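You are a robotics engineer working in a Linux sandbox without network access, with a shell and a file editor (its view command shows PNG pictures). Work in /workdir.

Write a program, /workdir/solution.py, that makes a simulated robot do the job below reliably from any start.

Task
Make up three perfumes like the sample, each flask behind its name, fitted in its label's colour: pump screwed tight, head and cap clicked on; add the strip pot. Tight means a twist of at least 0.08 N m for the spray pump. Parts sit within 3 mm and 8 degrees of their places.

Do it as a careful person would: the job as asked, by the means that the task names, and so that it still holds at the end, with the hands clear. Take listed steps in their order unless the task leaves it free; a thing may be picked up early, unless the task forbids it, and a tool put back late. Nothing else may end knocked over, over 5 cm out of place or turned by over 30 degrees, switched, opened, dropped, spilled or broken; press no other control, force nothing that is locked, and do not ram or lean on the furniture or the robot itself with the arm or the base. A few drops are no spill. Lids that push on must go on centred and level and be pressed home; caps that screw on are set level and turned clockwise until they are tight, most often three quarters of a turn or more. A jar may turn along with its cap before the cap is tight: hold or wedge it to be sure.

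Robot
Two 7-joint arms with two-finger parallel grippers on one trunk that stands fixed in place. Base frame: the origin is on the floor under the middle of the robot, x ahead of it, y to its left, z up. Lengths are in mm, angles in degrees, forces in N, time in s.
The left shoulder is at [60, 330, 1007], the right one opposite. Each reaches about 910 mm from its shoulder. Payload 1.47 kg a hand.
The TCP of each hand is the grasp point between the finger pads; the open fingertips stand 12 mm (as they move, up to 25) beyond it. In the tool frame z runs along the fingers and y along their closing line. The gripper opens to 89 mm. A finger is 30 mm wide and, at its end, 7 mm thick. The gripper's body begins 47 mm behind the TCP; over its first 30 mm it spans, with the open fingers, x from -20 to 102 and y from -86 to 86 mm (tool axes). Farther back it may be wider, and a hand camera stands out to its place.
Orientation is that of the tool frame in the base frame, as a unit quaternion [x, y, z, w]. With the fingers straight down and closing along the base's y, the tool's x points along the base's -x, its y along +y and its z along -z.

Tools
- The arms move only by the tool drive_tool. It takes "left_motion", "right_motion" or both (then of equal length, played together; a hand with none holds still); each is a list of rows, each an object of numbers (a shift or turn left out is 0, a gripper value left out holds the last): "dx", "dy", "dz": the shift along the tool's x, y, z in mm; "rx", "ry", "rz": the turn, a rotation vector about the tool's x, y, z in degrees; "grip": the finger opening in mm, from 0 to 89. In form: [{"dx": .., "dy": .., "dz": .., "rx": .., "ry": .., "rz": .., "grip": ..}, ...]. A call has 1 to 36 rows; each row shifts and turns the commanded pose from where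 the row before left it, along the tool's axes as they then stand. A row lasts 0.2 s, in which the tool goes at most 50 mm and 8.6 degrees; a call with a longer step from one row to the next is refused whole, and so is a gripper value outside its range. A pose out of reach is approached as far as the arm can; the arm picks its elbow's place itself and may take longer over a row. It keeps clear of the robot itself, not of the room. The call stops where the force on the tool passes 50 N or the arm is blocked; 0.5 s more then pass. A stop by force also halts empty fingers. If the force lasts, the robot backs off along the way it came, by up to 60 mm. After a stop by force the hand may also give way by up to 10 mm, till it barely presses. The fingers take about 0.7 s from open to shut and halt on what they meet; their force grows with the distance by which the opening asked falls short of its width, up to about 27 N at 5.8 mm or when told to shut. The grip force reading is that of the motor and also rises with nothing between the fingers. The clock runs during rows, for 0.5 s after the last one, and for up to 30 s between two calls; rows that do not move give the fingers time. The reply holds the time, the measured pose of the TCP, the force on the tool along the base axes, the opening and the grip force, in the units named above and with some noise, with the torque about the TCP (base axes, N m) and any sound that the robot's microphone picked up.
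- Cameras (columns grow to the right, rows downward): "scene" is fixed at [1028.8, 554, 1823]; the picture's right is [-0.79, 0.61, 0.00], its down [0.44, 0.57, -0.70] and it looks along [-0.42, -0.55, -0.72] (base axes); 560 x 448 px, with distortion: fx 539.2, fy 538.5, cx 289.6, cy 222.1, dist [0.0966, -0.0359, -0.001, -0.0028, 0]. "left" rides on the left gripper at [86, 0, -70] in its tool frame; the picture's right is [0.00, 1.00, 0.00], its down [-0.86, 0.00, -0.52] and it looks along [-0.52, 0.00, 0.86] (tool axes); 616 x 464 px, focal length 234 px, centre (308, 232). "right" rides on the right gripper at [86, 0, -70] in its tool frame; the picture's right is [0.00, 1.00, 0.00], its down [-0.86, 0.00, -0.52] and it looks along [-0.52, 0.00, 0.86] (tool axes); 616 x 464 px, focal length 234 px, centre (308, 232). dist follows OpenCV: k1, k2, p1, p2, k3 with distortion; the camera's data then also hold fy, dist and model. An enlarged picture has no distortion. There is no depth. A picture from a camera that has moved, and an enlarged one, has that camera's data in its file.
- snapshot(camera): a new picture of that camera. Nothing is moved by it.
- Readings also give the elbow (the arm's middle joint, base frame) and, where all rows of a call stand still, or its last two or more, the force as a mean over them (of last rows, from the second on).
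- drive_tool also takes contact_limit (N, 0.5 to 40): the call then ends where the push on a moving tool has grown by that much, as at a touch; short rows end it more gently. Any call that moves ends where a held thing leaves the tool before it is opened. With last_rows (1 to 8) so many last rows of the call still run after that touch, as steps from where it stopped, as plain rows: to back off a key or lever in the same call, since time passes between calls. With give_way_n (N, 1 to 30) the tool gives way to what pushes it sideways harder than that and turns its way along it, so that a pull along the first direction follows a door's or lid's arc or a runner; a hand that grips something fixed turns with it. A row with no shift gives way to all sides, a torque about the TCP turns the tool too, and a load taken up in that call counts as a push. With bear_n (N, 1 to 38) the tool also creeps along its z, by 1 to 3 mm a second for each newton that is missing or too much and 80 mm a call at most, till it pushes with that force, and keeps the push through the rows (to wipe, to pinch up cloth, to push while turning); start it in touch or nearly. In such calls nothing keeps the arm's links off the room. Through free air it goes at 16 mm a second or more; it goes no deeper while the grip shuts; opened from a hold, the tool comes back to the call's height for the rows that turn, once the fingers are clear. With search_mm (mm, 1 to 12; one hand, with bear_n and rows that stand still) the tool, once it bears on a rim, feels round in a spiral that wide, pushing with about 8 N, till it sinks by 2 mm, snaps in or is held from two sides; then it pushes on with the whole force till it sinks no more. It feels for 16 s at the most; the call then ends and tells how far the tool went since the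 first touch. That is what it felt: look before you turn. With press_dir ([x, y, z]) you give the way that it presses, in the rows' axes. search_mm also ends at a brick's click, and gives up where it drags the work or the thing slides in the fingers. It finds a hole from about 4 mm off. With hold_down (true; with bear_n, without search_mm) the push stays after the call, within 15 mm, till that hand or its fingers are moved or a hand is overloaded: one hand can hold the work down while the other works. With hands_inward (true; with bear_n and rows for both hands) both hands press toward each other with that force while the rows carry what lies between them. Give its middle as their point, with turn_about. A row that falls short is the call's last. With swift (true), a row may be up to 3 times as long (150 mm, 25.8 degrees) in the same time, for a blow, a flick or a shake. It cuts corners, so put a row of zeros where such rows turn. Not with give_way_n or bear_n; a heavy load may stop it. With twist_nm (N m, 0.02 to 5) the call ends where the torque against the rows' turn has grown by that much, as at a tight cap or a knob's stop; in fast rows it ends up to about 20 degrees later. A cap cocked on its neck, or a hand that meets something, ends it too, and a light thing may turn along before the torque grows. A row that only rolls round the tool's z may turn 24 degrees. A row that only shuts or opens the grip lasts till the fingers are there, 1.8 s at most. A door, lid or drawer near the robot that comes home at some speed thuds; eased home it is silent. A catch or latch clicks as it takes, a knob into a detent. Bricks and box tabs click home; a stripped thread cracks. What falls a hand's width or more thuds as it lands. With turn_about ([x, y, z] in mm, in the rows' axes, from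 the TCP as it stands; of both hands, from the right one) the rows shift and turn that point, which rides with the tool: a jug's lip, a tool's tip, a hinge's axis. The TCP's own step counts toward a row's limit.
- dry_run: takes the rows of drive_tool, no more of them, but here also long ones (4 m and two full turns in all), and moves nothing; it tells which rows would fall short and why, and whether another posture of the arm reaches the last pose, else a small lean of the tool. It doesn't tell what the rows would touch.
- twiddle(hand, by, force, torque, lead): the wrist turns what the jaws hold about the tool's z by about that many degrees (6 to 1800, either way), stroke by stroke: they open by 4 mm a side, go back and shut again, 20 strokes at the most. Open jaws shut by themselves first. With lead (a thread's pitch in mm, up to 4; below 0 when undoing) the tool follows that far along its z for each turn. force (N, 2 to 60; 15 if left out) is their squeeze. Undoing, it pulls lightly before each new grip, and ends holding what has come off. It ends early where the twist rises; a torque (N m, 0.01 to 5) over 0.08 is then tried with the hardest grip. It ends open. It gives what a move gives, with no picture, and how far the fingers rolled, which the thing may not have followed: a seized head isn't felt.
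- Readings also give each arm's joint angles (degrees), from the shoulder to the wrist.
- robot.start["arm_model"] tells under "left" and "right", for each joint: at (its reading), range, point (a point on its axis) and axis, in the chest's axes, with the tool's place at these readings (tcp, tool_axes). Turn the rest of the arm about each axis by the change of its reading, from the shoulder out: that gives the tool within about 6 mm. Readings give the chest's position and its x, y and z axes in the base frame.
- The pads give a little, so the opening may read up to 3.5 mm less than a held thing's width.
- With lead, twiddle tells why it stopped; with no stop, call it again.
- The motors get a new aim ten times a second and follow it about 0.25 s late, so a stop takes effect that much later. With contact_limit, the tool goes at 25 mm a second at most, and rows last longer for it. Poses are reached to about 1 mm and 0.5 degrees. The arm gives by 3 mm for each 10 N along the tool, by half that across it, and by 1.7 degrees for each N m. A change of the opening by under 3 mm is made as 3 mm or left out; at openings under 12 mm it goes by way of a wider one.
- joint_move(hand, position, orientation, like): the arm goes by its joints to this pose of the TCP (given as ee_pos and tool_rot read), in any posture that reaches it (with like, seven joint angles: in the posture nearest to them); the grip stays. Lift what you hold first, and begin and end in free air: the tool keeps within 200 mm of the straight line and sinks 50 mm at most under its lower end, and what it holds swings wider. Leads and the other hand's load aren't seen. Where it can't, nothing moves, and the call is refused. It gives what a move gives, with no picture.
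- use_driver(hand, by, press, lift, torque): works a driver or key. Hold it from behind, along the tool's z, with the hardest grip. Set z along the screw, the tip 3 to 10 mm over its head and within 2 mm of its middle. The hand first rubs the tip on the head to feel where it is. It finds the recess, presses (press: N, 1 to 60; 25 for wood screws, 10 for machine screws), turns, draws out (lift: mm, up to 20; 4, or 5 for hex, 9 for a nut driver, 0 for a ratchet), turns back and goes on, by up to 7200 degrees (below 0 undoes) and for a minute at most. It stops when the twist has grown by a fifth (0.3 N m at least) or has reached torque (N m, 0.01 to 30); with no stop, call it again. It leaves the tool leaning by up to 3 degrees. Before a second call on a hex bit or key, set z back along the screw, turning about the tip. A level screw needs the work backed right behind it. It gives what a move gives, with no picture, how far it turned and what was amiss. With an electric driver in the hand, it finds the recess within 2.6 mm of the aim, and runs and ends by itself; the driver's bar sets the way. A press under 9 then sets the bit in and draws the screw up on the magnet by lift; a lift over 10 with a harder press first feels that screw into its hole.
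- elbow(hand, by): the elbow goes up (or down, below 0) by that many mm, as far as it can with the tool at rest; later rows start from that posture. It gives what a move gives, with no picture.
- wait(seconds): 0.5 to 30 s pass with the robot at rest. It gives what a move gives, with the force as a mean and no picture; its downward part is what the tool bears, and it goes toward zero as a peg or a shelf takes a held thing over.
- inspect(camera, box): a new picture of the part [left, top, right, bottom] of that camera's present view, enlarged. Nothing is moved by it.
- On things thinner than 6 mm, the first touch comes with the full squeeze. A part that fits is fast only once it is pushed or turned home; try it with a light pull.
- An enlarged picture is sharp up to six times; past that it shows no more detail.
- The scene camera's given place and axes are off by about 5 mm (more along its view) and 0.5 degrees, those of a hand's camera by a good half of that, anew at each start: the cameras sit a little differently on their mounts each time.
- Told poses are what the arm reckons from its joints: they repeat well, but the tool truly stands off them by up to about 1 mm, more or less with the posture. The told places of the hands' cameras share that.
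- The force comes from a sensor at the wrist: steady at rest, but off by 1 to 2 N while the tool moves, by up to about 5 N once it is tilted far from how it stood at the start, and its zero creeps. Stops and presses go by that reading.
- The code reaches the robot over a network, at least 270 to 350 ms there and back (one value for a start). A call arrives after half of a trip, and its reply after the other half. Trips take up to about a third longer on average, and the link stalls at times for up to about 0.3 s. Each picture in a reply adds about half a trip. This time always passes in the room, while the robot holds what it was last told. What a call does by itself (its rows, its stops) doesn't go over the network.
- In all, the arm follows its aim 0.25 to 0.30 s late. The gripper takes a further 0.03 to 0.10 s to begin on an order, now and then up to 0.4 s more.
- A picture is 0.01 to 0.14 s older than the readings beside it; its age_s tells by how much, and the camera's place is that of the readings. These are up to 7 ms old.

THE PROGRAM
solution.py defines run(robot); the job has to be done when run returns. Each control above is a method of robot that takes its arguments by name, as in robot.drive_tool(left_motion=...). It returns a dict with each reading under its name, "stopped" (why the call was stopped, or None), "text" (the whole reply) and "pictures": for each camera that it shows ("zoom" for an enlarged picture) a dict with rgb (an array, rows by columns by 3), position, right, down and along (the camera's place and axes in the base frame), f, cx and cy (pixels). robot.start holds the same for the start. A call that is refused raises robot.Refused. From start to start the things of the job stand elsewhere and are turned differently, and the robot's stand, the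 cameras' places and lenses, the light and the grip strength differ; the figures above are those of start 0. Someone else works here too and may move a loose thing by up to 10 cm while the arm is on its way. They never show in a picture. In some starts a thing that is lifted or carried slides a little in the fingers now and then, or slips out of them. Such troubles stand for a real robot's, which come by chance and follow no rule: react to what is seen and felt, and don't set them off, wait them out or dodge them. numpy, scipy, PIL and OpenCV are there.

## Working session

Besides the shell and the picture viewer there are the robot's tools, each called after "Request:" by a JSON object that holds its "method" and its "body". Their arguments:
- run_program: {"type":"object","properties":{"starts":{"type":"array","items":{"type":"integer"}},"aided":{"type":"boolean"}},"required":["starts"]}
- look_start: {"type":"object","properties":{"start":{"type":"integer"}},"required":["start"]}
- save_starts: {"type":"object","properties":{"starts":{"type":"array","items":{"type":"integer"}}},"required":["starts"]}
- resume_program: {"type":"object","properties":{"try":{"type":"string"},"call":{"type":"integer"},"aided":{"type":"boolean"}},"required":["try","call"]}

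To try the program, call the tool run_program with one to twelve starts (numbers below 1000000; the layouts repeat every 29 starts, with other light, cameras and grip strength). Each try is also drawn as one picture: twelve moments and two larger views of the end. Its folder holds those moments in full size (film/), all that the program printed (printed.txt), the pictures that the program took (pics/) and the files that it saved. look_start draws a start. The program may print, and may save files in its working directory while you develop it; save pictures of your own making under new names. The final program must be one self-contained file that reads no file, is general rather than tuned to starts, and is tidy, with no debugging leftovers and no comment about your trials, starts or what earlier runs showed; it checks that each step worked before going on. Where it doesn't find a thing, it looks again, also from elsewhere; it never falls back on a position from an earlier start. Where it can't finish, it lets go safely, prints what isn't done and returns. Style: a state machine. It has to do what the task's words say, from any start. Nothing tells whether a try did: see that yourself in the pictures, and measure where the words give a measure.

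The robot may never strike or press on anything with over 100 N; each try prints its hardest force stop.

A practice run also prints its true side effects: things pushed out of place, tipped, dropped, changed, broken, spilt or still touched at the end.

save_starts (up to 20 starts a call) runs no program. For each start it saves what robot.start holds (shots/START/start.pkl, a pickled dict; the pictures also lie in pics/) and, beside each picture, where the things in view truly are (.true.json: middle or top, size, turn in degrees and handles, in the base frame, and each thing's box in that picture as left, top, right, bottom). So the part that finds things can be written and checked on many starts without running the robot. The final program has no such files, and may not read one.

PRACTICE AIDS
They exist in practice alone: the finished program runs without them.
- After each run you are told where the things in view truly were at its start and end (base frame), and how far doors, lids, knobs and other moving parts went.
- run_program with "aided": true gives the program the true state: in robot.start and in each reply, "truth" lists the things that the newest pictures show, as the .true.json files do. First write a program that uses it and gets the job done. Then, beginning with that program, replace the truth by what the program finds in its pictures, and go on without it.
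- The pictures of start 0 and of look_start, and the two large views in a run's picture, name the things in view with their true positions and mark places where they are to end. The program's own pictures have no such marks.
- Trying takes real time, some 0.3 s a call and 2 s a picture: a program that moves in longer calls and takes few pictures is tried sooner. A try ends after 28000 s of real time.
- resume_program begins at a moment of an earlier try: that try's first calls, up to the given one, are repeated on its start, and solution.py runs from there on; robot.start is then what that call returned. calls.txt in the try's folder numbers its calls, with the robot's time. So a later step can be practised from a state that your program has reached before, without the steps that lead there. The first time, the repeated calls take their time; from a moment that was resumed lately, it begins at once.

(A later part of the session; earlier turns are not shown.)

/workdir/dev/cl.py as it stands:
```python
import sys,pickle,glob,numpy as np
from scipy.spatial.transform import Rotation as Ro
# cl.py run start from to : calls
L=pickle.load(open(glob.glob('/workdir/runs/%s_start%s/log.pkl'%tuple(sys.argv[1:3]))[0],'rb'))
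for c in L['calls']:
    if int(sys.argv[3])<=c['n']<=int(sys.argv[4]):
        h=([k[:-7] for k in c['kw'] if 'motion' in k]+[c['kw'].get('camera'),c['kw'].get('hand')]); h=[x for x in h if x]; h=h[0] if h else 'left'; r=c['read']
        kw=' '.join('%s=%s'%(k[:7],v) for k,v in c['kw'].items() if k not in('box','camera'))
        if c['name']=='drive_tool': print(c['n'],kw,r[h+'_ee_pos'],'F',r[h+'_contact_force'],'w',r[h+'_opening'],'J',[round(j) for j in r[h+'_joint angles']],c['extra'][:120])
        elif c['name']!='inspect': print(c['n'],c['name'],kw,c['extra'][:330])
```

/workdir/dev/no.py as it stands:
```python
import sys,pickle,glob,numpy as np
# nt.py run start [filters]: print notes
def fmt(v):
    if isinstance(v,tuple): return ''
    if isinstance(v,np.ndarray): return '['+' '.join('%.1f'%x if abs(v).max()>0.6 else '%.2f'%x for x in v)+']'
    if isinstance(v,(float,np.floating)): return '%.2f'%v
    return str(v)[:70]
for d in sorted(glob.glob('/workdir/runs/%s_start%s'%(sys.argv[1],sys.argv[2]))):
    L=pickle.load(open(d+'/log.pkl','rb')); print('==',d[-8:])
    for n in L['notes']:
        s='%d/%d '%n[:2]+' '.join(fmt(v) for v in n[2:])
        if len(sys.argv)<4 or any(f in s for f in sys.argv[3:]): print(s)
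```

Request:
{"method": "run_program", "body": {"starts": [225,227,240,241,242,243,244,245,246,247,248,249], "aided": true}}

```text
start 225: the program ran to its end; ended at 1122 s after 614 calls; force stops 0; side effects: none; picture: runs/034_start225/film.png
truly, at the start (base frame, mm): iris flask middle [716.0, 140.0, 799.0], turned -75.0 degrees; cedar flask middle [767.0, 136.0, 799.0], turned 74.0 degrees; rose flask middle [633.0, 134.0, 799.0], turned 6.0 degrees; strip pot middle [734.0, -425.0, 775.0], turned 2.0 degrees; spray pump middle [783.0, -240.0, 805.0], turned -90.0 degrees; spray head middle [637.0, -305.0, 774.0], turned -90.0 degrees; flask cap middle [774.0, 232.0, 782.0], turned 116.0 degrees; spray pump middle [647.0, -240.0, 805.0], turned -90.0 degrees; spray head middle [687.0, -305.0, 774.0], turned -90.0 degrees; flask cap middle [698.0, 235.0, 782.0], turned 158.0 degrees; spray pump middle [715.0, -240.0, 805.0], turned -90.0 degrees; spray head middle [737.0, -285.0, 774.0], turned 41.0 degrees; flask cap middle [646.0, 218.0, 786.0], turned -90.0 degrees
truly, at the end (base frame, mm): iris flask middle [705.0, 41.0, 807.0], turned -90.0 degrees; cedar flask middle [705.0, -24.0, 807.0], turned 90.0 degrees; rose flask middle [705.0, -91.0, 807.0], turned 90.0 degrees; strip pot middle [705.0, -152.0, 817.0], turned -169.0 degrees; spray pump middle [705.0, 41.0, 819.0], turned -87.0 degrees; spray head middle [705.0, 41.0, 852.0], turned -122.0 degrees; flask cap middle [705.0, 41.0, 847.0], turned 92.0 degrees; spray pump middle [705.0, -24.0, 819.0], turned -147.0 degrees; flask cap middle [705.0, -24.0, 847.0], turned -162.0 degrees; spray pump middle [705.0, -91.0, 819.0], turned -31.0 degrees; flask cap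 middle [705.0, -91.0, 847.0], turned -47.0 degrees
truly, parts that move: palette lid turns from 0 (shut) to 115 (open) degrees: -0 at the start, -0 to -0 on the way, -0 at the end; right bench drawer slides from 0 (shut) to 280 (open) mm: 0 at the start, 0 to 0 on the way, 0 at the end; face brush head turns from 0 (shut) to 360 (open) degrees: 0 at the start, 0 to 0 on the way, 0 at the end; left bench drawer slides from 0 (shut) to 280 (open) mm: 0 at the start, 0 to 0 on the way, 0 at the end
done: three perfumes and the strip pot are on the stand
calls 614 t 1122.1 cpu 58

start 227: the program ran to its end; ended at 964 s after 519 calls; force stops 0; side effects: none; picture: runs/034_start227/film.png
truly, at the start (base frame, mm): iris flask middle [651.0, 186.0, 799.0], turned -115.0 degrees; cedar flask middle [735.0, 190.0, 799.0], turned -110.0 degrees; rose flask middle [595.0, 190.0, 799.0], turned -82.0 degrees; strip pot middle [566.0, -315.0, 809.0], turned 176.0 degrees; spray pump middle [734.0, -190.0, 805.0], turned -90.0 degrees; spray head middle [588.0, -255.0, 774.0], turned -90.0 degrees; flask cap middle [723.0, 284.0, 782.0], turned -174.0 degrees; spray pump middle [598.0, -190.0, 805.0], turned -90.0 degrees; spray head middle [638.0, -255.0, 774.0], turned -90.0 degrees; flask cap middle [665.0, 268.0, 786.0], turned -90.0 degrees; spray pump middle [666.0, -190.0, 805.0], turned -90.0 degrees; spray head middle [691.0, -242.0, 774.0], turned 141.0 degrees; flask cap middle [612.0, 280.0, 782.0], turned -6.0 degrees; nail polish cap middle [810.0, 411.0, 799.0], turned -88.0 degrees; nail polish cap middle [812.0, 457.0, 799.0], turned -102.0 degrees; nail polish bottle middle [810.0, 411.0, 782.0], turned -88.0 degrees
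truly, at the end (base frame, mm): iris flask middle [655.0, 92.0, 807.0], turned -90.0 degrees; cedar flask middle [655.0, 26.0, 807.0], turned -90.0 degrees; rose flask middle [655.0, -40.0, 807.0], turned -90.0 degrees; strip pot middle [655.0, -102.0, 817.0], turned -107.0 degrees; spray pump middle [655.0, 92.0, 819.0], turned -104.0 degrees; flask cap middle [655.0, 92.0, 847.0], turned 90.0 degrees; flask cap middle [655.0, 26.0, 847.0], turned -151.0 degrees; spray pump middle [655.0, -40.0, 819.0], turned 3.0 degrees; flask cap middle [655.0, -40.0, 847.0], turned -138.0 degrees
truly, parts that move: palette lid turns from 0 (shut) to 115 (open) degrees: -0 at the start, -0 to -0 on the way, -0 at the end; right bench drawer slides from 0 (shut) to 280 (open) mm: 0 at the start, 0 to 0 on the way, 0 at the end; left bench drawer slides from 0 (shut) to 280 (open) mm: 0 at the start, 0 to 0 on the way, 0 at the end
done: three perfumes and the strip pot are on the stand
calls 519 t 963.4 cpu 52

start 240: the program ran to its end; ended at 1024 s after 561 calls; force stops 0; side effects: none; picture: runs/034_start240/film.png
truly, at the start (base frame, mm): iris flask middle [666.0, 190.0, 799.0], turned -75.0 degrees; cedar flask middle [745.0, 194.0, 799.0], turned 107.0 degrees; rose flask middle [615.0, 206.0, 799.0], turned 78.0 degrees; strip pot middle [763.0, -363.0, 775.0], turned 4.0 degrees; spray pump middle [733.0, -190.0, 805.0], turned -90.0 degrees; spray head middle [587.0, -255.0, 774.0], turned -90.0 degrees; flask cap middle [736.0, 268.0, 786.0], turned -90.0 degrees; spray pump middle [597.0, -190.0, 805.0], turned -90.0 degrees; spray head middle [637.0, -255.0, 774.0], turned -90.0 degrees; flask cap middle [666.0, 268.0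, 786.0], turned -90.0 degrees; spray pump middle [665.0, -190.0, 805.0], turned -90.0 degrees; spray head middle [685.0, -242.0, 774.0], turned -116.0 degrees; flask cap middle [603.0, 283.0, 783.0], turned 97.0 degrees
truly, at the end (base frame, mm): iris flask middle [654.0, 92.0, 807.0], turned -90.0 degrees; cedar flask middle [655.0, 26.0, 807.0], turned 90.0 degrees; rose flask middle [654.0, -40.0, 807.0], turned 89.0 degrees; strip pot middle [654.0, -101.0, 817.0], turned 171.0 degrees; flask cap middle [654.0, 92.0, 847.0], turned -62.0 degrees; flask cap middle [655.0, 26.0, 847.0], turned 136.0 degrees; flask cap middle [654.0, -40.0, 847.0], turned -135.0 degrees
truly, parts that move: palette lid turns from 0 (shut) to 115 (open) degrees: -0 at the start, -0 to -0 on the way, -0 at the end; right bench drawer slides from 0 (shut) to 280 (open) mm: 0 at the start, 0 to 0 on the way, 0 at the end; left bench drawer slides from 0 (shut) to 280 (open) mm: 0 at the start, 0 to 0 on the way, 0 at the end
[451] pick: the red cap is not where it was seen
done: three perfumes and the strip pot are on the stand
calls 561 t 1023.8 cpu 65

start 241: the program ran to its end; ended at 965 s after 514 calls; force stops 0; side effects: none; picture: runs/034_start241/film.png
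truly, at the start (base frame, mm): iris flask middle [634.0, 90.0, 799.0], turned 90.0 degrees; cedar flask middle [686.0, 90.0, 799.0], turned -110.0 degrees; rose flask middle [539.0, 105.0, 799.0], turned -110.0 degrees; strip pot middle [547.0, -418.0, 809.0], turned 27.0 degrees; spray pump middle [683.0, -290.0, 805.0], turned -90.0 degrees; spray head middle [551.0, -364.0, 774.0], turned -36.0 degrees; flask cap middle [676.0, 183.0, 782.0], turned -131.0 degrees; spray pump middle [547.0, -290.0, 805.0], turned -90.0 degrees; spray head middle [587.0, -355.0, 774.0], turned -90.0 degrees; flask cap middle [616.0, 168.0, 786.0], turned -90.0 degrees; spray pump middle [615.0, -290.0, 805.0], turned -90.0 degrees; spray head middle [637.0, -355.0, 774.0], turned -90.0 degrees; flask cap middle [546.0, 168.0, 786.0], turned -90.0 degrees; perfume stand middle [592.0, -100.0, 779.0], turned -90.0 degrees; craft board middle [615.0, -100.0, 787.0], turned -90.0 degrees; sample spray middle [702.0, -68.0, 818.0], turned -90.0 degrees
truly, at the end (base frame, mm): iris flask middle [606.0, -9.0, 807.0], turned 90.0 degrees; cedar flask middle [606.0, -74.0, 807.0], turned -90.0 degrees; rose flask middle [604.0, -140.0, 807.0], turned -90.0 degrees; strip pot middle [604.0, -203.0, 817.0], turned 101.0 degrees; spray pump middle [606.0, -9.0, 819.0], turned -103.0 degrees; flask cap middle [606.0, -9.0, 847.0], turned 61.0 degrees; spray pump middle [606.0, -74.0, 819.0], turned -90.0 degrees; flask cap middle [606.0, -74.0, 847.0], turned -168.0 degrees; spray pump middle [604.0, -140.0, 819.0], turned -42.0 degrees; flask cap middle [604.0, -140.0, 847.0], turned -1.0 degrees
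truly, parts that move: palette lid turns from 0 (shut) to 115 (open) degrees: -0 at the start, -0 to -0 on the way, -0 at the end; right bench drawer slides from 0 (shut) to 280 (open) mm: 0 at the start, 0 to 0 on the way, 0 at the end; left bench drawer slides from 0 (shut) to 280 (open) mm: 0 at the start, 0 to 0 on the way, 0 at the end
done: three perfumes and the strip pot are on the stand
calls 514 t 965.2 cpu 54

start 242: the program ran to its end; ended at 1017 s after 549 calls; force stops 0; side effects: none; picture: runs/034_start242/film.png
truly, at the start (base frame, mm): iris flask middle [618.0, 210.0, 799.0], turned -8.0 degrees; cedar flask middle [686.0, 190.0, 799.0], turned -110.0 degrees; rose flask middle [546.0, 190.0, 799.0], turned -82.0 degrees; strip pot middle [609.0, -370.0, 775.0], turned 178.0 degrees; spray pump middle [683.0, -190.0, 805.0], turned -90.0 degrees; spray head middle [537.0, -255.0, 774.0], turned -90.0 degrees; flask cap middle [682.0, 252.0, 782.0], turned -116.0 degrees; spray pump middle [547.0, -190.0, 805.0], turned -90.0 degrees; spray head middle [587.0, -255.0, 774.0], turned -90.0 degrees; flask cap middle [616.0, 268.0, 786.0], turned -90.0 degrees; spray pump middle [615.0, -190.0, 805.0], turned -90.0 degrees; spray head middle [651.0, -241.0, 774.0], turned -72.0 degrees; flask cap middle [546.0, 268.0, 786.0], turned -90.0 degrees; perfume stand middle [593.0, 0.0, 779.0], turned -90.0 degrees; craft board middle [615.0, 0.0, 787.0], turned -90.0 degrees; sample spray middle [703.0, 32.0, 818.0], turned -90.0 degrees
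truly, at the end (base frame, mm): iris flask middle [605.0, 91.0, 807.0], turned 90.0 degrees; cedar flask middle [605.0, 25.0, 807.0], turned 90.0 degrees; rose flask middle [605.0, -40.0, 807.0], turned -90.0 degrees; strip pot middle [605.0, -102.0, 817.0], turned -11.0 degrees; spray pump middle [605.0, 91.0, 819.0], turned -103.0 degrees; spray head middle [605.0, 91.0, 853.0], turned -161.0 degrees; flask cap middle [605.0, 91.0, 847.0], turned 72.0 degrees; spray pump middle [605.0, 25.0, 819.0], turned -73.0 degrees; flask cap middle [605.0, 25.0, 847.0], turned -26.0 degrees; spray pump middle [605.0, -40.0, 819.0], turned -29.0 degrees; flask cap middle [605.0, -40.0, 847.0], turned -76.0 degrees
truly, parts that move: palette lid turns from 0 (shut) to 115 (open) degrees: -0 at the start, -0 to -0 on the way, -0 at the end; right bench drawer slides from 0 (shut) to 280 (open) mm: 0 at the start, 0 to 0 on the way, 0 at the end; left bench drawer slides from 0 (shut) to 280 (open) mm: 0 at the start, 0 to 0 on the way, 0 at the end; face brush head turns from 0 (shut) to 360 (open) degrees: 0 at the start, 0 to 0 on the way, 0 at the end
done: three perfumes and the strip pot are on the stand
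calls 549 t 1017.0 cpu 62

start 243: the program ran to its end; ended at 1107 s after 625 calls; force stops 0; side effects: none; picture: runs/034_start243/film.png
truly, at the start (base frame, mm): iris flask middle [714.0, 156.0, 799.0], turned 12.0 degrees; cedar flask middle [788.0, 154.0, 799.0], turned -154.0 degrees; rose flask middle [646.0, 140.0, 799.0], turned -82.0 degrees; strip pot middle [655.0, -415.0, 801.0], turned -169.0 degrees; spray pump middle [783.0, -240.0, 805.0], turned -90.0 degrees; spray head middle [637.0, -305.0, 774.0], turned -90.0 degrees; flask cap middle [786.0, 218.0, 786.0], turned -90.0 degrees; spray pump middle [647.0, -240.0, 805.0], turned -90.0 degrees; spray head middle [673.0, -290.0, 774.0], turned 105.0 degrees; flask cap middle [716.0, 218.0, 786.0], turned -90.0 degrees; spray pump middle [715.0, -240.0, 805.0], turned -90.0 degrees; spray head middle [753.0, -295.0, 774.0], turned -66.0 degrees; flask cap middle [646.0, 218.0, 786.0], turned -90.0 degrees
truly, at the end (base frame, mm): iris flask middle [705.0, 41.0, 807.0], turned 90.0 degrees; cedar flask middle [705.0, -24.0, 807.0], turned -90.0 degrees; rose flask middle [705.0, -91.0, 807.0], turned -90.0 degrees; strip pot middle [704.0, -152.0, 817.0], turned -51.0 degrees; spray pump middle [705.0, 41.0, 819.0], turned -89.0 degrees; spray head middle [705.0, 41.0, 852.0], turned 32.0 degrees; flask cap middle [705.0, 41.0, 847.0], turned -91.0 degrees; spray pump middle [705.0, -24.0, 819.0], turned -40.0 degrees; flask cap middle [705.0, -24.0, 847.0], turned -104.0 degrees; spray pump middle [705.0, -91.0, 819.0], turned -14.0 degrees; flask cap middle [705.0, -91.0, 847.0], turned -90.0 degrees
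truly, parts that move: palette lid turns from 0 (shut) to 115 (open) degrees: -0 at the start, -0 to -0 on the way, -0 at the end; right bench drawer slides from 0 (shut) to 280 (open) mm: 0 at the start, 0 to 0 on the way, 0 at the end; left bench drawer slides from 0 (shut) to 280 (open) mm: 0 at the start, 0 to 0 on the way, 0 at the end
[471] pick: the black cap is not where it was seen
done: three perfumes and the strip pot are on the stand
calls 625 t 1106.4 cpu 58

start 244: the program ran to its end; ended at 985 s after 517 calls; force stops 0; side effects: none; picture: runs/034_start244/film.png
truly, at the start (base frame, mm): iris flask middle [666.0, 190.0, 799.0], turned -75.0 degrees; cedar flask middle [736.0, 190.0, 799.0], turned -110.0 degrees; rose flask middle [596.0, 190.0, 799.0], turned -82.0 degrees; strip pot middle [562.0, 0.0, 809.0], turned -37.0 degrees; spray pump middle [733.0, -190.0, 805.0], turned -90.0 degrees; spray head middle [587.0, -240.0, 774.0], turned -159.0 degrees; flask cap middle [754.0, 258.0, 782.0], turned -107.0 degrees; spray pump middle [597.0, -190.0, 805.0], turned -90.0 degrees; spray head middle [637.0, -255.0, 774.0], turned -90.0 degrees; flask cap middle [666.0, 268.0, 786.0], turned -90.0 degrees; spray pump middle [665.0, -190.0, 805.0], turned -90.0 degrees; spray head middle [687.0, -255.0, 774.0], turned -90.0 degrees; flask cap middle [602.0, 252.0, 782.0], turned -179.0 degrees; perfume stand middle [642.0, 0.0, 779.0], turned -90.0 degrees; craft board middle [665.0, 0.0, 787.0], turned -90.0 degrees
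truly, at the end (base frame, mm): iris flask middle [655.0, 92.0, 807.0], turned -90.0 degrees; cedar flask middle [655.0, 26.0, 807.0], turned -89.0 degrees; rose flask middle [655.0, -40.0, 807.0], turned -90.0 degrees; strip pot middle [655.0, -103.0, 817.0], turned -81.0 degrees; spray pump middle [655.0, 92.0, 819.0], turned -108.0 degrees; spray head middle [655.0, 92.0, 852.0], turned -46.0 degrees; flask cap middle [655.0, 92.0, 847.0], turned 84.0 degrees; spray pump middle [655.0, 26.0, 819.0], turned -15.0 degrees; flask cap middle [655.0, 26.0, 847.0], turned -116.0 degrees; spray pump middle [655.0, -40.0, 819.0], turned -57.0 degrees; flask cap middle [655.0, -40.0, 847.0], turned -79.0 degrees
truly, parts that move: palette lid turns from 0 (shut) to 115 (open) degrees: -0 at the start, -0 to -0 on the way, -0 at the end; right bench drawer slides from 0 (shut) to 280 (open) mm: 0 at the start, 0 to 0 on the way, 0 at the end; left bench drawer slides from 0 (shut) to 280 (open) mm: 0 at the start, 0 to 0 on the way, 0 at the end
done: three perfumes and the strip pot are on the stand
calls 517 t 985.0 cpu 52

start 245: the program ran to its end; ended at 1439 s after 885 calls; force stops 0; side effects: pf cap red on the floor; picture: runs/034_start245/film.png
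truly, at the start (base frame, mm): iris flask middle [653.0, 55.0, 799.0], turned 131.0 degrees; cedar flask middle [736.0, 40.0, 799.0], turned -110.0 degrees; rose flask middle [596.0, 40.0, 799.0], turned -82.0 degrees; strip pot middle [763.0, -466.0, 809.0], turned 25.0 degrees; spray pump middle [733.0, -340.0, 805.0], turned -90.0 degrees; spray head middle [572.0, -419.0, 774.0], turned -100.0 degrees; flask cap middle [736.0, 118.0, 786.0], turned -90.0 degrees; spray pump middle [597.0, -340.0, 805.0], turned -90.0 degrees; spray head middle [637.0, -405.0, 774.0], turned -90.0 degrees; flask cap middle [648.0, 124.0, 782.0], turned 51.0 degrees; spray pump middle [665.0, -340.0, 805.0], turned -90.0 degrees; spray head middle [687.0, -405.0, 774.0], turned -90.0 degrees; flask cap middle [583.0, 107.0, 782.0], turned 130.0 degrees; perfume stand middle [642.0, -150.0, 779.0], turned -90.0 degrees; craft board middle [665.0, -150.0, 787.0], turned -90.0 degrees; sample spray middle [752.0, -118.0, 818.0], turned -90.0 degrees
truly, at the end (base frame, mm): iris flask middle [656.0, -58.0, 807.0], turned 90.0 degrees; cedar flask middle [655.0, -123.0, 807.0], turned -90.0 degrees; rose flask middle [655.0, -190.0, 807.0], turned -91.0 degrees; strip pot middle [655.0, -252.0, 817.0], turned 47.0 degrees; spray pump middle [656.0, -58.0, 819.0], turned -45.0 degrees; flask cap middle [656.0, -58.0, 847.0], turned -134.0 degrees; spray pump middle [655.0, -123.0, 819.0], turned -148.0 degrees; flask cap middle [655.0, -123.0, 847.0], turned -51.0 degrees; spray pump middle [655.0, -190.0, 819.0], turned -165.0 degrees; spray head middle [655.0, -190.0, 852.0], turned 10.0 degrees; flask cap middle [965.0, -541.0, 15.0], turned -69.0 degrees
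truly, parts that move: palette lid turns from 0 (shut) to 115 (open) degrees: -0 at the start, -0 to -0 on the way, -0 at the end; right bench drawer slides from 0 (shut) to 280 (open) mm: 0 at the start, 0 to 0 on the way, 0 at the end; left bench drawer slides from 0 (shut) to 280 (open) mm: 0 at the start, 0 to 0 on the way, 0 at the end; face brush head turns from 0 (shut) to 360 (open) degrees: 0 at the start, 0 to 0 on the way, 0 at the end
[441] carry: the left hand was stopped: stopped in row 6 (left hand): the held thing left the tool; the commanded pose is now the measured one
look: the red cap is not where it was seen
not done: red cap
calls 885 t 1438.5 cpu 106

start 246: the program ran to its end; ended at 992 s after 527 calls; force stops 0; side effects: none; picture: runs/034_start246/film.png
truly, at the start (base frame, mm): iris flask middle [615.0, 240.0, 799.0], turned -75.0 degrees; cedar flask middle [685.0, 240.0, 799.0], turned -110.0 degrees; rose flask middle [545.0, 240.0, 799.0], turned -82.0 degrees; strip pot middle [569.0, -333.0, 801.0], turned -100.0 degrees; spray pump middle [684.0, -140.0, 805.0], turned -90.0 degrees; spray head middle [538.0, -205.0, 774.0], turned -90.0 degrees; flask cap middle [692.0, 332.0, 782.0], turned 156.0 degrees; spray pump middle [548.0, -140.0, 805.0], turned -90.0 degrees; spray head middle [590.0, -222.0, 774.0], turned 52.0 degrees; flask cap middle [615.0, 318.0, 786.0], turned -90.0 degrees; spray pump middle [616.0, -140.0, 805.0], turned -90.0 degrees; spray head middle [638.0, -205.0, 774.0], turned -90.0 degrees; flask cap middle [545.0, 318.0, 786.0], turned -90.0 degrees; perfume stand middle [593.0, 50.0, 779.0], turned -90.0 degrees; craft board middle [615.0, 50.0, 787.0], turned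 -90.0 degrees; sample spray middle [702.0, 82.0, 818.0], turned -90.0 degrees
truly, at the end (base frame, mm): iris flask middle [605.0, 141.0, 807.0], turned -90.0 degrees; cedar flask middle [605.0, 76.0, 807.0], turned 90.0 degrees; rose flask middle [604.0, 10.0, 807.0], turned -90.0 degrees; strip pot middle [604.0, -52.0, 817.0], turned -58.0 degrees; spray pump middle [605.0, 141.0, 819.0], turned -139.0 degrees; spray head middle [605.0, 141.0, 852.0], turned -101.0 degrees; flask cap middle [605.0, 141.0, 847.0], turned 62.0 degrees; spray pump middle [605.0, 76.0, 819.0], turned -147.0 degrees; spray head middle [605.0, 76.0, 852.0], turned 107.0 degrees; flask cap middle [605.0, 76.0, 847.0], turned -135.0 degrees; spray pump middle [604.0, 10.0, 819.0], turned -57.0 degrees; spray head middle [604.0, 10.0, 853.0], turned -153.0 degrees; flask cap middle [604.0, 10.0, 847.0], turned -118.0 degrees
truly, parts that move: palette lid turns from 0 (shut) to 115 (open) degrees: -0 at the start, -0 to -0 on the way, -0 at the end; right bench drawer slides from 0 (shut) to 280 (open) mm: 0 at the start, 0 to 0 on the way, 0 at the end; left bench drawer slides from 0 (shut) to 280 (open) mm: 0 at the start, 0 to 0 on the way, 0 at the end
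done: three perfumes and the strip pot are on the stand
calls 527 t 991.9 cpu 53

start 247: the program ran to its end; ended at 1071 s after 580 calls; force stops 0; side effects: none; picture: runs/034_start247/film.png
truly, at the start (base frame, mm): iris flask middle [607.0, 130.0, 799.0], turned 7.0 degrees; cedar flask middle [674.0, 126.0, 799.0], turned 118.0 degrees; rose flask middle [546.0, 140.0, 799.0], turned -82.0 degrees; strip pot middle [510.0, -334.0, 809.0], turned 0.0 degrees; spray pump middle [683.0, -240.0, 805.0], turned -90.0 degrees; spray head middle [523.0, -291.0, 774.0], turned 131.0 degrees; flask cap middle [686.0, 218.0, 786.0], turned -90.0 degrees; spray pump middle [547.0, -240.0, 805.0], turned -90.0 degrees; spray head middle [587.0, -305.0, 774.0], turned -90.0 degrees; flask cap middle [611.0, 201.0, 782.0], turned 97.0 degrees; spray pump middle [615.0, -240.0, 805.0], turned -90.0 degrees; spray head middle [637.0, -305.0, 774.0], turned -90.0 degrees; flask cap middle [530.0, 220.0, 782.0], turned -165.0 degrees; perfume stand middle [592.0, -50.0, 779.0], turned -90.0 degrees; craft board middle [615.0, -50.0, 787.0], turned -90.0 degrees; sample spray middle [702.0, -18.0, 818.0], turned -90.0 degrees
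truly, at the end (base frame, mm): iris flask middle [605.0, 41.0, 807.0], turned -90.0 degrees; cedar flask middle [604.0, -24.0, 807.0], turned 90.0 degrees; rose flask middle [605.0, -90.0, 807.0], turned -90.0 degrees; strip pot middle [605.0, -152.0, 817.0], turned 14.0 degrees; spray pump middle [605.0, 41.0, 819.0], turned -32.0 degrees; spray head middle [605.0, 41.0, 852.0], turned 100.0 degrees; flask cap middle [605.0, 41.0, 847.0], turned -103.0 degrees; spray pump middle [604.0, -24.0, 819.0], turned -18.0 degrees; flask cap middle [604.0, -24.0, 847.0], turned 78.0 degrees; spray pump middle [605.0, -90.0, 819.0], turned -40.0 degrees; flask cap middle [605.0, -90.0, 847.0], turned -72.0 degrees
truly, parts that move: palette lid turns from 0 (shut) to 115 (open) degrees: -0 at the start, -0 to -0 on the way, -0 at the end; right bench drawer slides from 0 (shut) to 280 (open) mm: 0 at the start, 0 to 0 on the way, 0 at the end; left bench drawer slides from 0 (shut) to 280 (open) mm: 0 at the start, 0 to 0 on the way, 0 at the end
[361] carry: the right hand was stopped: stopped in row 8 (right hand): the held thing left the tool; the commanded pose is now the measured one
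done: three perfumes and the strip pot are on the stand
calls 580 t 1071.0 cpu 59

start 248: the program ran to its end; ended at 1099 s after 460 calls; force stops 0; side effects: none; picture: runs/034_start248/film.png
truly, at the start (base frame, mm): iris flask middle [671.0, 80.0, 799.0], turned 133.0 degrees; cedar flask middle [736.0, 90.0, 799.0], turned -110.0 degrees; rose flask middle [596.0, 90.0, 799.0], turned -82.0 degrees; strip pot middle [730.0, -237.0, 809.0], turned 144.0 degrees; spray pump middle [733.0, -290.0, 805.0], turned -90.0 degrees; spray head middle [587.0, -355.0, 774.0], turned -90.0 degrees; flask cap middle [736.0, 168.0, 786.0], turned -90.0 degrees; spray pump middle [597.0, -290.0, 805.0], turned -90.0 degrees; spray head middle [637.0, -355.0, 774.0], turned -90.0 degrees; flask cap middle [652.0, 170.0, 782.0], turned 11.0 degrees; spray pump middle [665.0, -290.0, 805.0], turned -90.0 degrees; spray head middle [687.0, -355.0, 774.0], turned -90.0 degrees; flask cap middle [596.0, 187.0, 782.0], turned -2.0 degrees; perfume stand middle [642.0, -100.0, 779.0], turned -90.0 degrees; craft board middle [665.0, -100.0, 787.0], turned -90.0 degrees; sample spray middle [752.0, -68.0, 818.0], turned -90.0 degrees
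truly, at the end (base frame, mm): iris flask middle [655.0, -9.0, 807.0], turned 90.0 degrees; cedar flask middle [713.0, -31.0, 784.0], turned 163.0 degrees; rose flask middle [654.0, -140.0, 807.0], turned -90.0 degrees; strip pot middle [654.0, -202.0, 817.0], turned -123.0 degrees; spray pump middle [655.0, -9.0, 819.0], turned -17.0 degrees; flask cap middle [655.0, -9.0, 847.0], turned -106.0 degrees; spray pump middle [597.0, -290.0, 805.0], turned -90.0 degrees; spray head middle [637.0, -355.0, 774.0], turned -90.0 degrees; flask cap middle [652.0, 167.0, 783.0], turned -83.0 degrees; spray pump middle [654.0, -140.0, 819.0], turned -150.0 degrees; flask cap middle [654.0, -140.0, 847.0], turned -150.0 degrees
truly, parts that move: palette lid turns from 0 (shut) to 115 (open) degrees: -0 at the start, -0 to -0 on the way, -0 at the end; right bench drawer slides from 0 (shut) to 280 (open) mm: 0 at the start, 0 to 0 on the way, 0 at the end; left bench drawer slides from 0 (shut) to 280 (open) mm: 0 at the start, 0 to 0 on the way, 0 at the end
[95] carry: the left hand was stopped: stopped in row 9 (left hand): the held thing left the tool; the commanded pose is now the measured one
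plan: there is no way to take the blue glass flask now
plan: there is no way to take the blue glass flask now
plan: there is no way to take the blue glass flask now
plan: there is no way to take the blue glass flask now
plan: there is no way to take the blue glass flask now
plan: there is no way to take the blue glass flask now
plan: there is no way to take the blue glass flask now
plan: there is no way to take the blue glass flask now
plan: there is no way to take the blue glass flask now
plan: there is no way to take the blue glass flask now
plan: there is no way to take the blue glass flask now
plan: there is no way to take the blue glass flask now
not done: blue glass flask, black pump, black head, black cap
calls 460 t 1099.3 cpu 461

start 249: the program ran to its end; ended at 1059 s after 564 calls; force stops 0; side effects: none; picture: runs/034_start249/film.png
truly, at the start (base frame, mm): iris flask middle [666.0, 140.0, 799.0], turned -75.0 degrees; cedar flask middle [736.0, 140.0, 799.0], turned -110.0 degrees; rose flask middle [596.0, 140.0, 799.0], turned -82.0 degrees; strip pot middle [701.0, -425.0, 775.0], turned 2.0 degrees; spray pump middle [733.0, -240.0, 805.0], turned -90.0 degrees; spray head middle [574.0, -316.0, 774.0], turned 7.0 degrees; flask cap middle [721.0, 209.0, 782.0], turned 134.0 degrees; spray pump middle [597.0, -240.0, 805.0], turned -90.0 degrees; spray head middle [637.0, -305.0, 774.0], turned -90.0 degrees; flask cap middle [666.0, 218.0, 786.0], turned -90.0 degrees; spray pump middle [665.0, -240.0, 805.0], turned -90.0 degrees; spray head middle [687.0, -305.0, 774.0], turned -90.0 degrees; flask cap middle [596.0, 218.0, 786.0], turned -90.0 degrees
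truly, at the end (base frame, mm): iris flask middle [654.0, 42.0, 807.0], turned -90.0 degrees; cedar flask middle [655.0, -24.0, 807.0], turned -90.0 degrees; rose flask middle [655.0, -90.0, 807.0], turned -90.0 degrees; strip pot middle [654.0, -153.0, 817.0], turned 102.0 degrees; spray pump middle [654.0, 42.0, 819.0], turned -103.0 degrees; spray head middle [654.0, 42.0, 852.0], turned -30.0 degrees; flask cap middle [654.0, 42.0, 847.0], turned 79.0 degrees; spray pump middle [655.0, -24.0, 819.0], turned -76.0 degrees; flask cap middle [655.0, -24.0, 847.0], turned -76.0 degrees; spray pump middle [655.0, -90.0, 819.0], turned -24.0 degrees; flask cap middle [655.0, -90.0, 847.0], turned -89.0 degrees
truly, parts that move: palette lid turns from 0 (shut) to 115 (open) degrees: -0 at the start, -0 to -0 on the way, -0 at the end; right bench drawer slides from 0 (shut) to 280 (open) mm: 0 at the start, 0 to 0 on the way, 0 at the end; left bench drawer slides from 0 (shut) to 280 (open) mm: 0 at the start, 0 to 0 on the way, 0 at the end
look: the black cap is not where it was seen
done: three perfumes and the strip pot are on the stand
calls 564 t 1058.9 cpu 65
```

```bash
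cd /workdir/dev; python3 no.py 034 248 'blue glass' TROUBLE | head -14; python3 cl.py 034 248 92 97 | cut -c1-250; python3 no.py 034 245 'red cap' TROUBLE | head -12;  python3 cl.py 034 245 438 444 | cut -c1-250; python3 cl.py 034 247 359 363 | cut -c1-250; cat lv.py
```

```text
== start248
86/23 look blue glass flask 0.98 [0.33 -0.06 0.02] 
89/23 plan blue glass flask 0 l0.6 20/0>20/38 w38
90/24 there blue glass flask 0.86 [-0.10 0.17 -0.00] 1.00 
92/25 there blue glass flask 0.81 [-0.11 0.07 -0.03] 0.86 
93/25 grip blue glass flask 38.00 38.00
95/25 TROUBLE CARRY the left hand was stopped: stopped in row 9 (left hand): the held thin
126/34 look blue glass flask 0.80 [-1.6 1.5 -0.0] 
126/34 ends blue glass flask 0.99 0.01
150/39 look blue glass flask 0.86 [-0.03 0.26 0.00] 
150/39 ends blue glass flask 0.01 1.00
153/40 look blue glass flask 0.86 [0.28 -0.08 0.01] 
153/40 ends blue glass flask 0.01 1.00
156/41 look blue glass flask 0.85 [-0.12 -0.23 -0.02] 
93 left_mo=1 [728.3, 91.3, 815.6] F [0.0, 0.3, -0.2] w 38.0 J [26, 44, -8, 86, 10, 31, -7] 
94 dry_run left_mo=3 every row is in reach
95 left_mo=13 [669.7, -29.1, 900.0] F [-0.4, 0.0, -0.2] w 0.0 J [46, 39, -18, 81, 3, 44, 26] stopped in row 9 (left hand): the held thing left the tool; the commanded pose is now the measured one
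96 left_mo=1 [669.8, -29.0, 900.0] F [-0.2, 0.1, -0.1] w 7.9 J [46, 39, -18, 81, 3, 44, 26] 
97 left_mo=1 [669.8, -29.0, 900.0] F [0.0, 0.0, 0.0] w 7.9 J [46, 39, -18, 81, 3, 44, 26] 
== start245
441/57 TROUBLE CARRY the left hand was stopped: stopped in row 6 (left hand): the held thin
469/65 scan [('black cap', ([620.0, 70.0, 782.0], np.False_)), ('red cap', None), 
548/79 offers [('red cap', np.float64(0.47), [815.0, 312.0, 778.0], np.float64(1.0),
548/79 scan [('red cap', None), ('strip pot', ([763.0, -466.0, 793.0], np.True_))]
574/87 offers [('red cap', np.float64(0.5), [824.0, 317.0, 778.0], np.float64(1.0), 
574/87 scan [('red cap', ([824.0, 317.0, 778.0], np.True_)), ('strip pot', ([763.0
585/90 look red cap 0.24 [-0.1 -2.2 0.0] 
612/98 offers [('red cap', np.float64(0.33), [810.0, 309.0, 778.0], np.float64(1.0),
612/98 scan [('red cap', None), ('strip pot', ([763.0, -466.0, 793.0], np.True_))]
638/106 offers [('red cap', np.float64(0.46), [614.0, -197.0, 808.0], np.float64(1.0)
638/106 scan [('red cap', None), ('strip pot', ([763.0, -466.0, 793.0], np.True_))]
439 left_mo=1 [650.4, 132.0, 802.1] F [0.1, -0.3, -0.2] w 28.5 J [13, 50, 0, 70, 16, 72, 48] 
440 dry_run left_mo=6 every row is in reach
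441 left_mo=19 [649.4, 124.8, 918.5] F [0.2, -0.3, -0.3] w 0.0 J [14, 42, 0, 64, 15, 84, 52] heard: thud | stopped in row 6 (left hand): the held thing left the tool; the commanded pose is now the measured one
442 left_mo=1 [649.4, 124.8, 918.5] F [0.3, -0.5, -0.3] w 8.0 J [14, 42, 0, 64, 15, 84, 52] heard: thud, thud, thud
443 left_mo=1 [649.4, 124.8, 918.5] F [0.5, -0.2, -0.4] w 8.0 J [14, 42, 0, 64, 15, 84, 52] 
444 dry_run left_mo=3 every row is in reach
359 right_m=1 [638.0, -304.7, 797.0] F [0.6, 0.2, 1.0] w 13.7 J [-19, 36, 25, 101, -20, 48, -54] 
360 dry_run right_m=4 every row is in reach
361 right_m=13 [627.2, -233.8, 897.1] F [0.6, -0.2, 0.4] w 0.0 J [-12, 26, 26, 97, -13, 60, -28] heard: thud | stopped in row 8 (right hand): the held thing left the tool; the commanded pose is now the measured one
362 right_m=1 [627.5, -234.0, 896.6] F [0.3, 0.4, 0.0] w 8.0 J [-12, 26, 26, 97, -13, 60, -28] 
363 right_m=1 [627.4, -233.6, 899.9] F [0.4, 0.3, -0.1] w 8.0 J [-12, 26, 26, 97, -12, 60, -28] 
from off import *
# helpers for executor logs
def rl(run,s):
    L=pickle.load(open(glob.glob('/workdir/runs/%s_start%s/log.pkl'%(run,s))[0],'rb'))
    if L['site']:
        for h in('left','right'):
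            vs=[lview(L,i) for i,e in enumerate(L['log'][:19]) if i and e['hand']==h and e['tag'].startswith('survey')]
            m,w,b=L['cal'][h]; L['cal'][h]=(m,white_of(vs,Pose(*L['site']['stand'][1:])),b)
    return L
def lsite(L):
    s=L['site']; site=Site(Pose(*s['stand'][1:]),Pose(*s['board'][1:])); return site
def lview(L,i,site=None):
    e=L['log'][i]; pic=dict(e['pic']); pic['rgb']=cv2.imdecode(pic['jpg'],1)[...,::-1].copy()
    m,w,b=L['cal'][e['hand']]; v=mkview(dict(e,pic=pic),m,w); v.tag=e['tag']; v.truth=e['truth']; v.hand=e['hand']; v.i=i
    v.hide_behind(site.tops if site else []); return v
def lpart(L,name):
    k,p,n,_=[q for q in L['site']['parts'] if q[2]==name][0]; return Part(k,p,n)
def label(im,t): return cv2.putText(np.ascontiguousarray(im),t,(4,18),0,0.6,(255,255,0),2)
def dots(im,v,part,pose,col=(0,255,0),top=False):
    for piece,pts,t in part.outline(v,pose,0.8,top):
        for q in v.project(pose(pts)): cv2.circle(im,(int(q[0]+.5),int(q[1]+.5)),1,col,-1)
    return im
if __name__=='__main__':
    ims=[]
    for a in sys.argv[3:]:
        r,s,sel=a.split(':'); L=rl(r,s)
        for i in sel.split(','):
            v=lview(L,int(i)); ims.append(label(np.clip(v.rgb*1.25,0,255).astype(np.uint8),'%s/%s %s'%(s,i,v.tag)))
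    sheet(ims,int(sys.argv[1]),float(sys.argv[2]))
```

View /workdir/runs/034_start248/film.png

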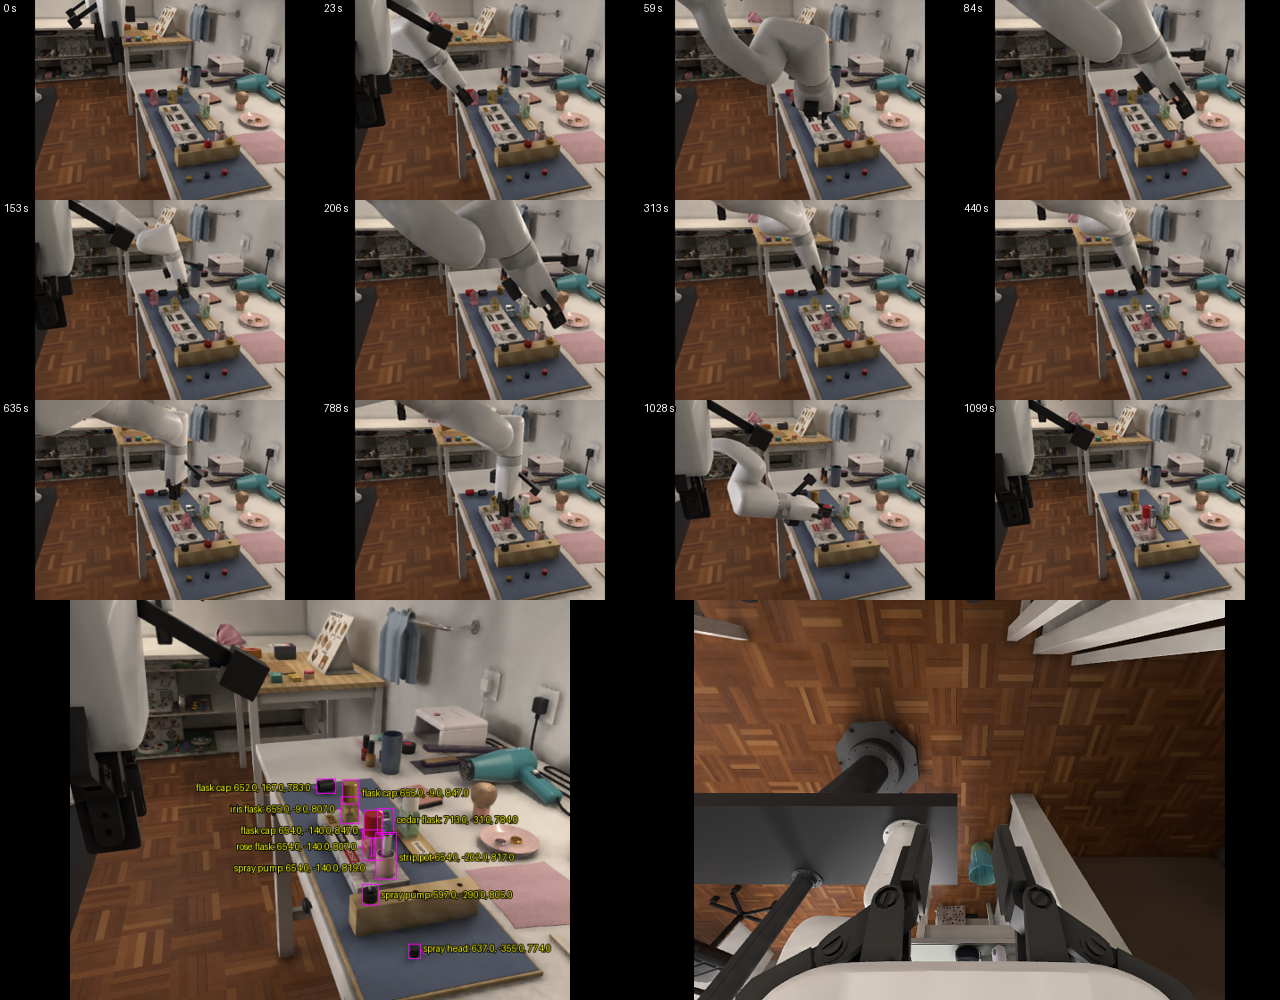

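```bash
cd /workdir/dev; python3 lv.py 2 0.8 034:248:34,27 034:245:55,58; cat p0_base.py | sed -n 1,104p | grep -v '^$' | head -90; sed -n 1,30p p3_stand.py
```

```text
"""Makes up three perfumes on the marble stand and adds the strip pot.
Lengths are in mm, angles in degrees, forces in N, all in the robot's base frame.
"""
import itertools
import math
from dataclasses import dataclass, field, replace
from enum import Enum, auto
from functools import cached_property, lru_cache
import cv2
import numpy as np
from scipy.optimize import least_squares
from scipy.spatial.transform import Rotation
# ---------------------------------------------------------------- geometry
X, Y, Z = np.eye(3)
FINGERS_DOWN = np.diag([1.0, -1.0, -1.0])
def vec(*values):
    return np.array(values, float)
def unit(v):
    return v / np.maximum(np.linalg.norm(v, axis=-1, keepdims=True), 1e-9)
def dot(a, b):
    return (a * b).sum(-1)
def angle_between(a, b):
    return np.degrees(np.arccos(np.clip(dot(a, b), -1, 1)))
def rot(v):
    """Rotation matrix (or matrices) of a rotation vector in degrees."""
    return Rotation.from_rotvec(np.asarray(v, float), degrees=True).as_matrix()
def rotvec(R):
    return Rotation.from_matrix(R).as_rotvec(degrees=True)
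def wrap(angle):
    return (angle + 180.0) % 360.0 - 180.0
def heading(v):
    return math.degrees(math.atan2(v[1], v[0]))
def tool_axes(yaw, lean):
    """Tool axes with the camera side toward yaw and the fingers leaning that way."""
    return rot(Z * yaw) @ rot(-Y * lean) @ FINGERS_DOWN
def swing_twist(R):
    """Splits tool axes into a swing away from straight down and a yaw."""
    axis = np.cross(-Z, R[:, 2])
    swing = unit(axis) * math.degrees(math.atan2(np.linalg.norm(axis), -R[2, 2]))
    return swing, heading(rot(-swing) @ R[:, 0])
@dataclass
class Pose:
    p: np.ndarray
    R: np.ndarray = field(default_factory=lambda: np.eye(3))
    def __matmul__(self, other):
        return Pose(self.p + self.R @ other.p, self.R @ other.R)
    def __call__(self, points):
        return np.asarray(points, float) @ self.R.T + self.p
    def inverse(self):
        return Pose(-self.R.T @ self.p, self.R.T)
    def shifted(self, shift):
        return Pose(self.p + shift, self.R)
    def turn_to(self, other):
        return np.linalg.norm(rotvec(self.R.T @ other.R))
def upright(p, yaw=0.0):
    return Pose(np.array(p, float), rot(Z * yaw))
def softened(errors, scale):
    """Errors whose squares grow only slowly beyond scale, so that outliers count for little."""
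    return np.sign(errors) * scale * np.sqrt(np.log1p((errors / scale) ** 2))
def corners_of(box):
    """The eight corners of a box given by its low and high corner."""
    return np.array(list(itertools.product(*np.transpose(box))), float)
class Trouble(Exception):
    """A step did not go as planned."""

# ---------------------------------------------------------------- the stand

TABLE_Z, BOARD_Z, STAND_Z, RACK_Z = 760.0, 768.0, 790.0, 815.0
STAND_SIZE = (86.2, 260.2)
POCKETS = [vec(12, y, 0) for y in (92, 26, -40)]
POCKET_SIZE = (27.0, 39.2)
PLATE_X, PLATE_SIZE = -24.0, (17.6, 43.8)
POT_POCKET, POT_POCKET_RADIUS = vec(12, -102, 0), 15.6
BOARD_SIZE, MAT_SIZE, MAT_COLOUR = (235.0, 640.0), (227.0, 632.0), vec(0.41, 0.4625, 0.57)
RACK, RACK_SIZE = vec(0, -190, RACK_Z - BOARD_Z), (184.2, 32.2)
RACK_HOLES = np.outer((-68, 0, 68), X)
PLINTH, PLINTH_SIZE = vec(87.5, 0, 6), (44.0, 120.0)


def rectangle(centre, size, count=8):
    """Points and tangents along the sides of a level rectangle, anticlockwise from above."""
    run = np.linspace(-0.42, 0.42, count)[:, None]
    points, tangents = [], []
    for along, across in ((X * size[0], -Y * size[1]), (Y * size[1], X * size[0])):
        for side in (-1, 1):
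            points.append(centre + run * along + side * across / 2)
            tangents.append(np.tile(side * unit(along), (count, 1)))
    return np.vstack(points), np.vstack(tangents)


def circle(centre, radius, count=24):
    a = np.linspace(0, 2 * math.pi, count, endpoint=False)
    return centre + radius * np.c_[np.cos(a), np.sin(a), 0 * a], np.c_[-np.sin(a), np.cos(a), 0 * a]
```

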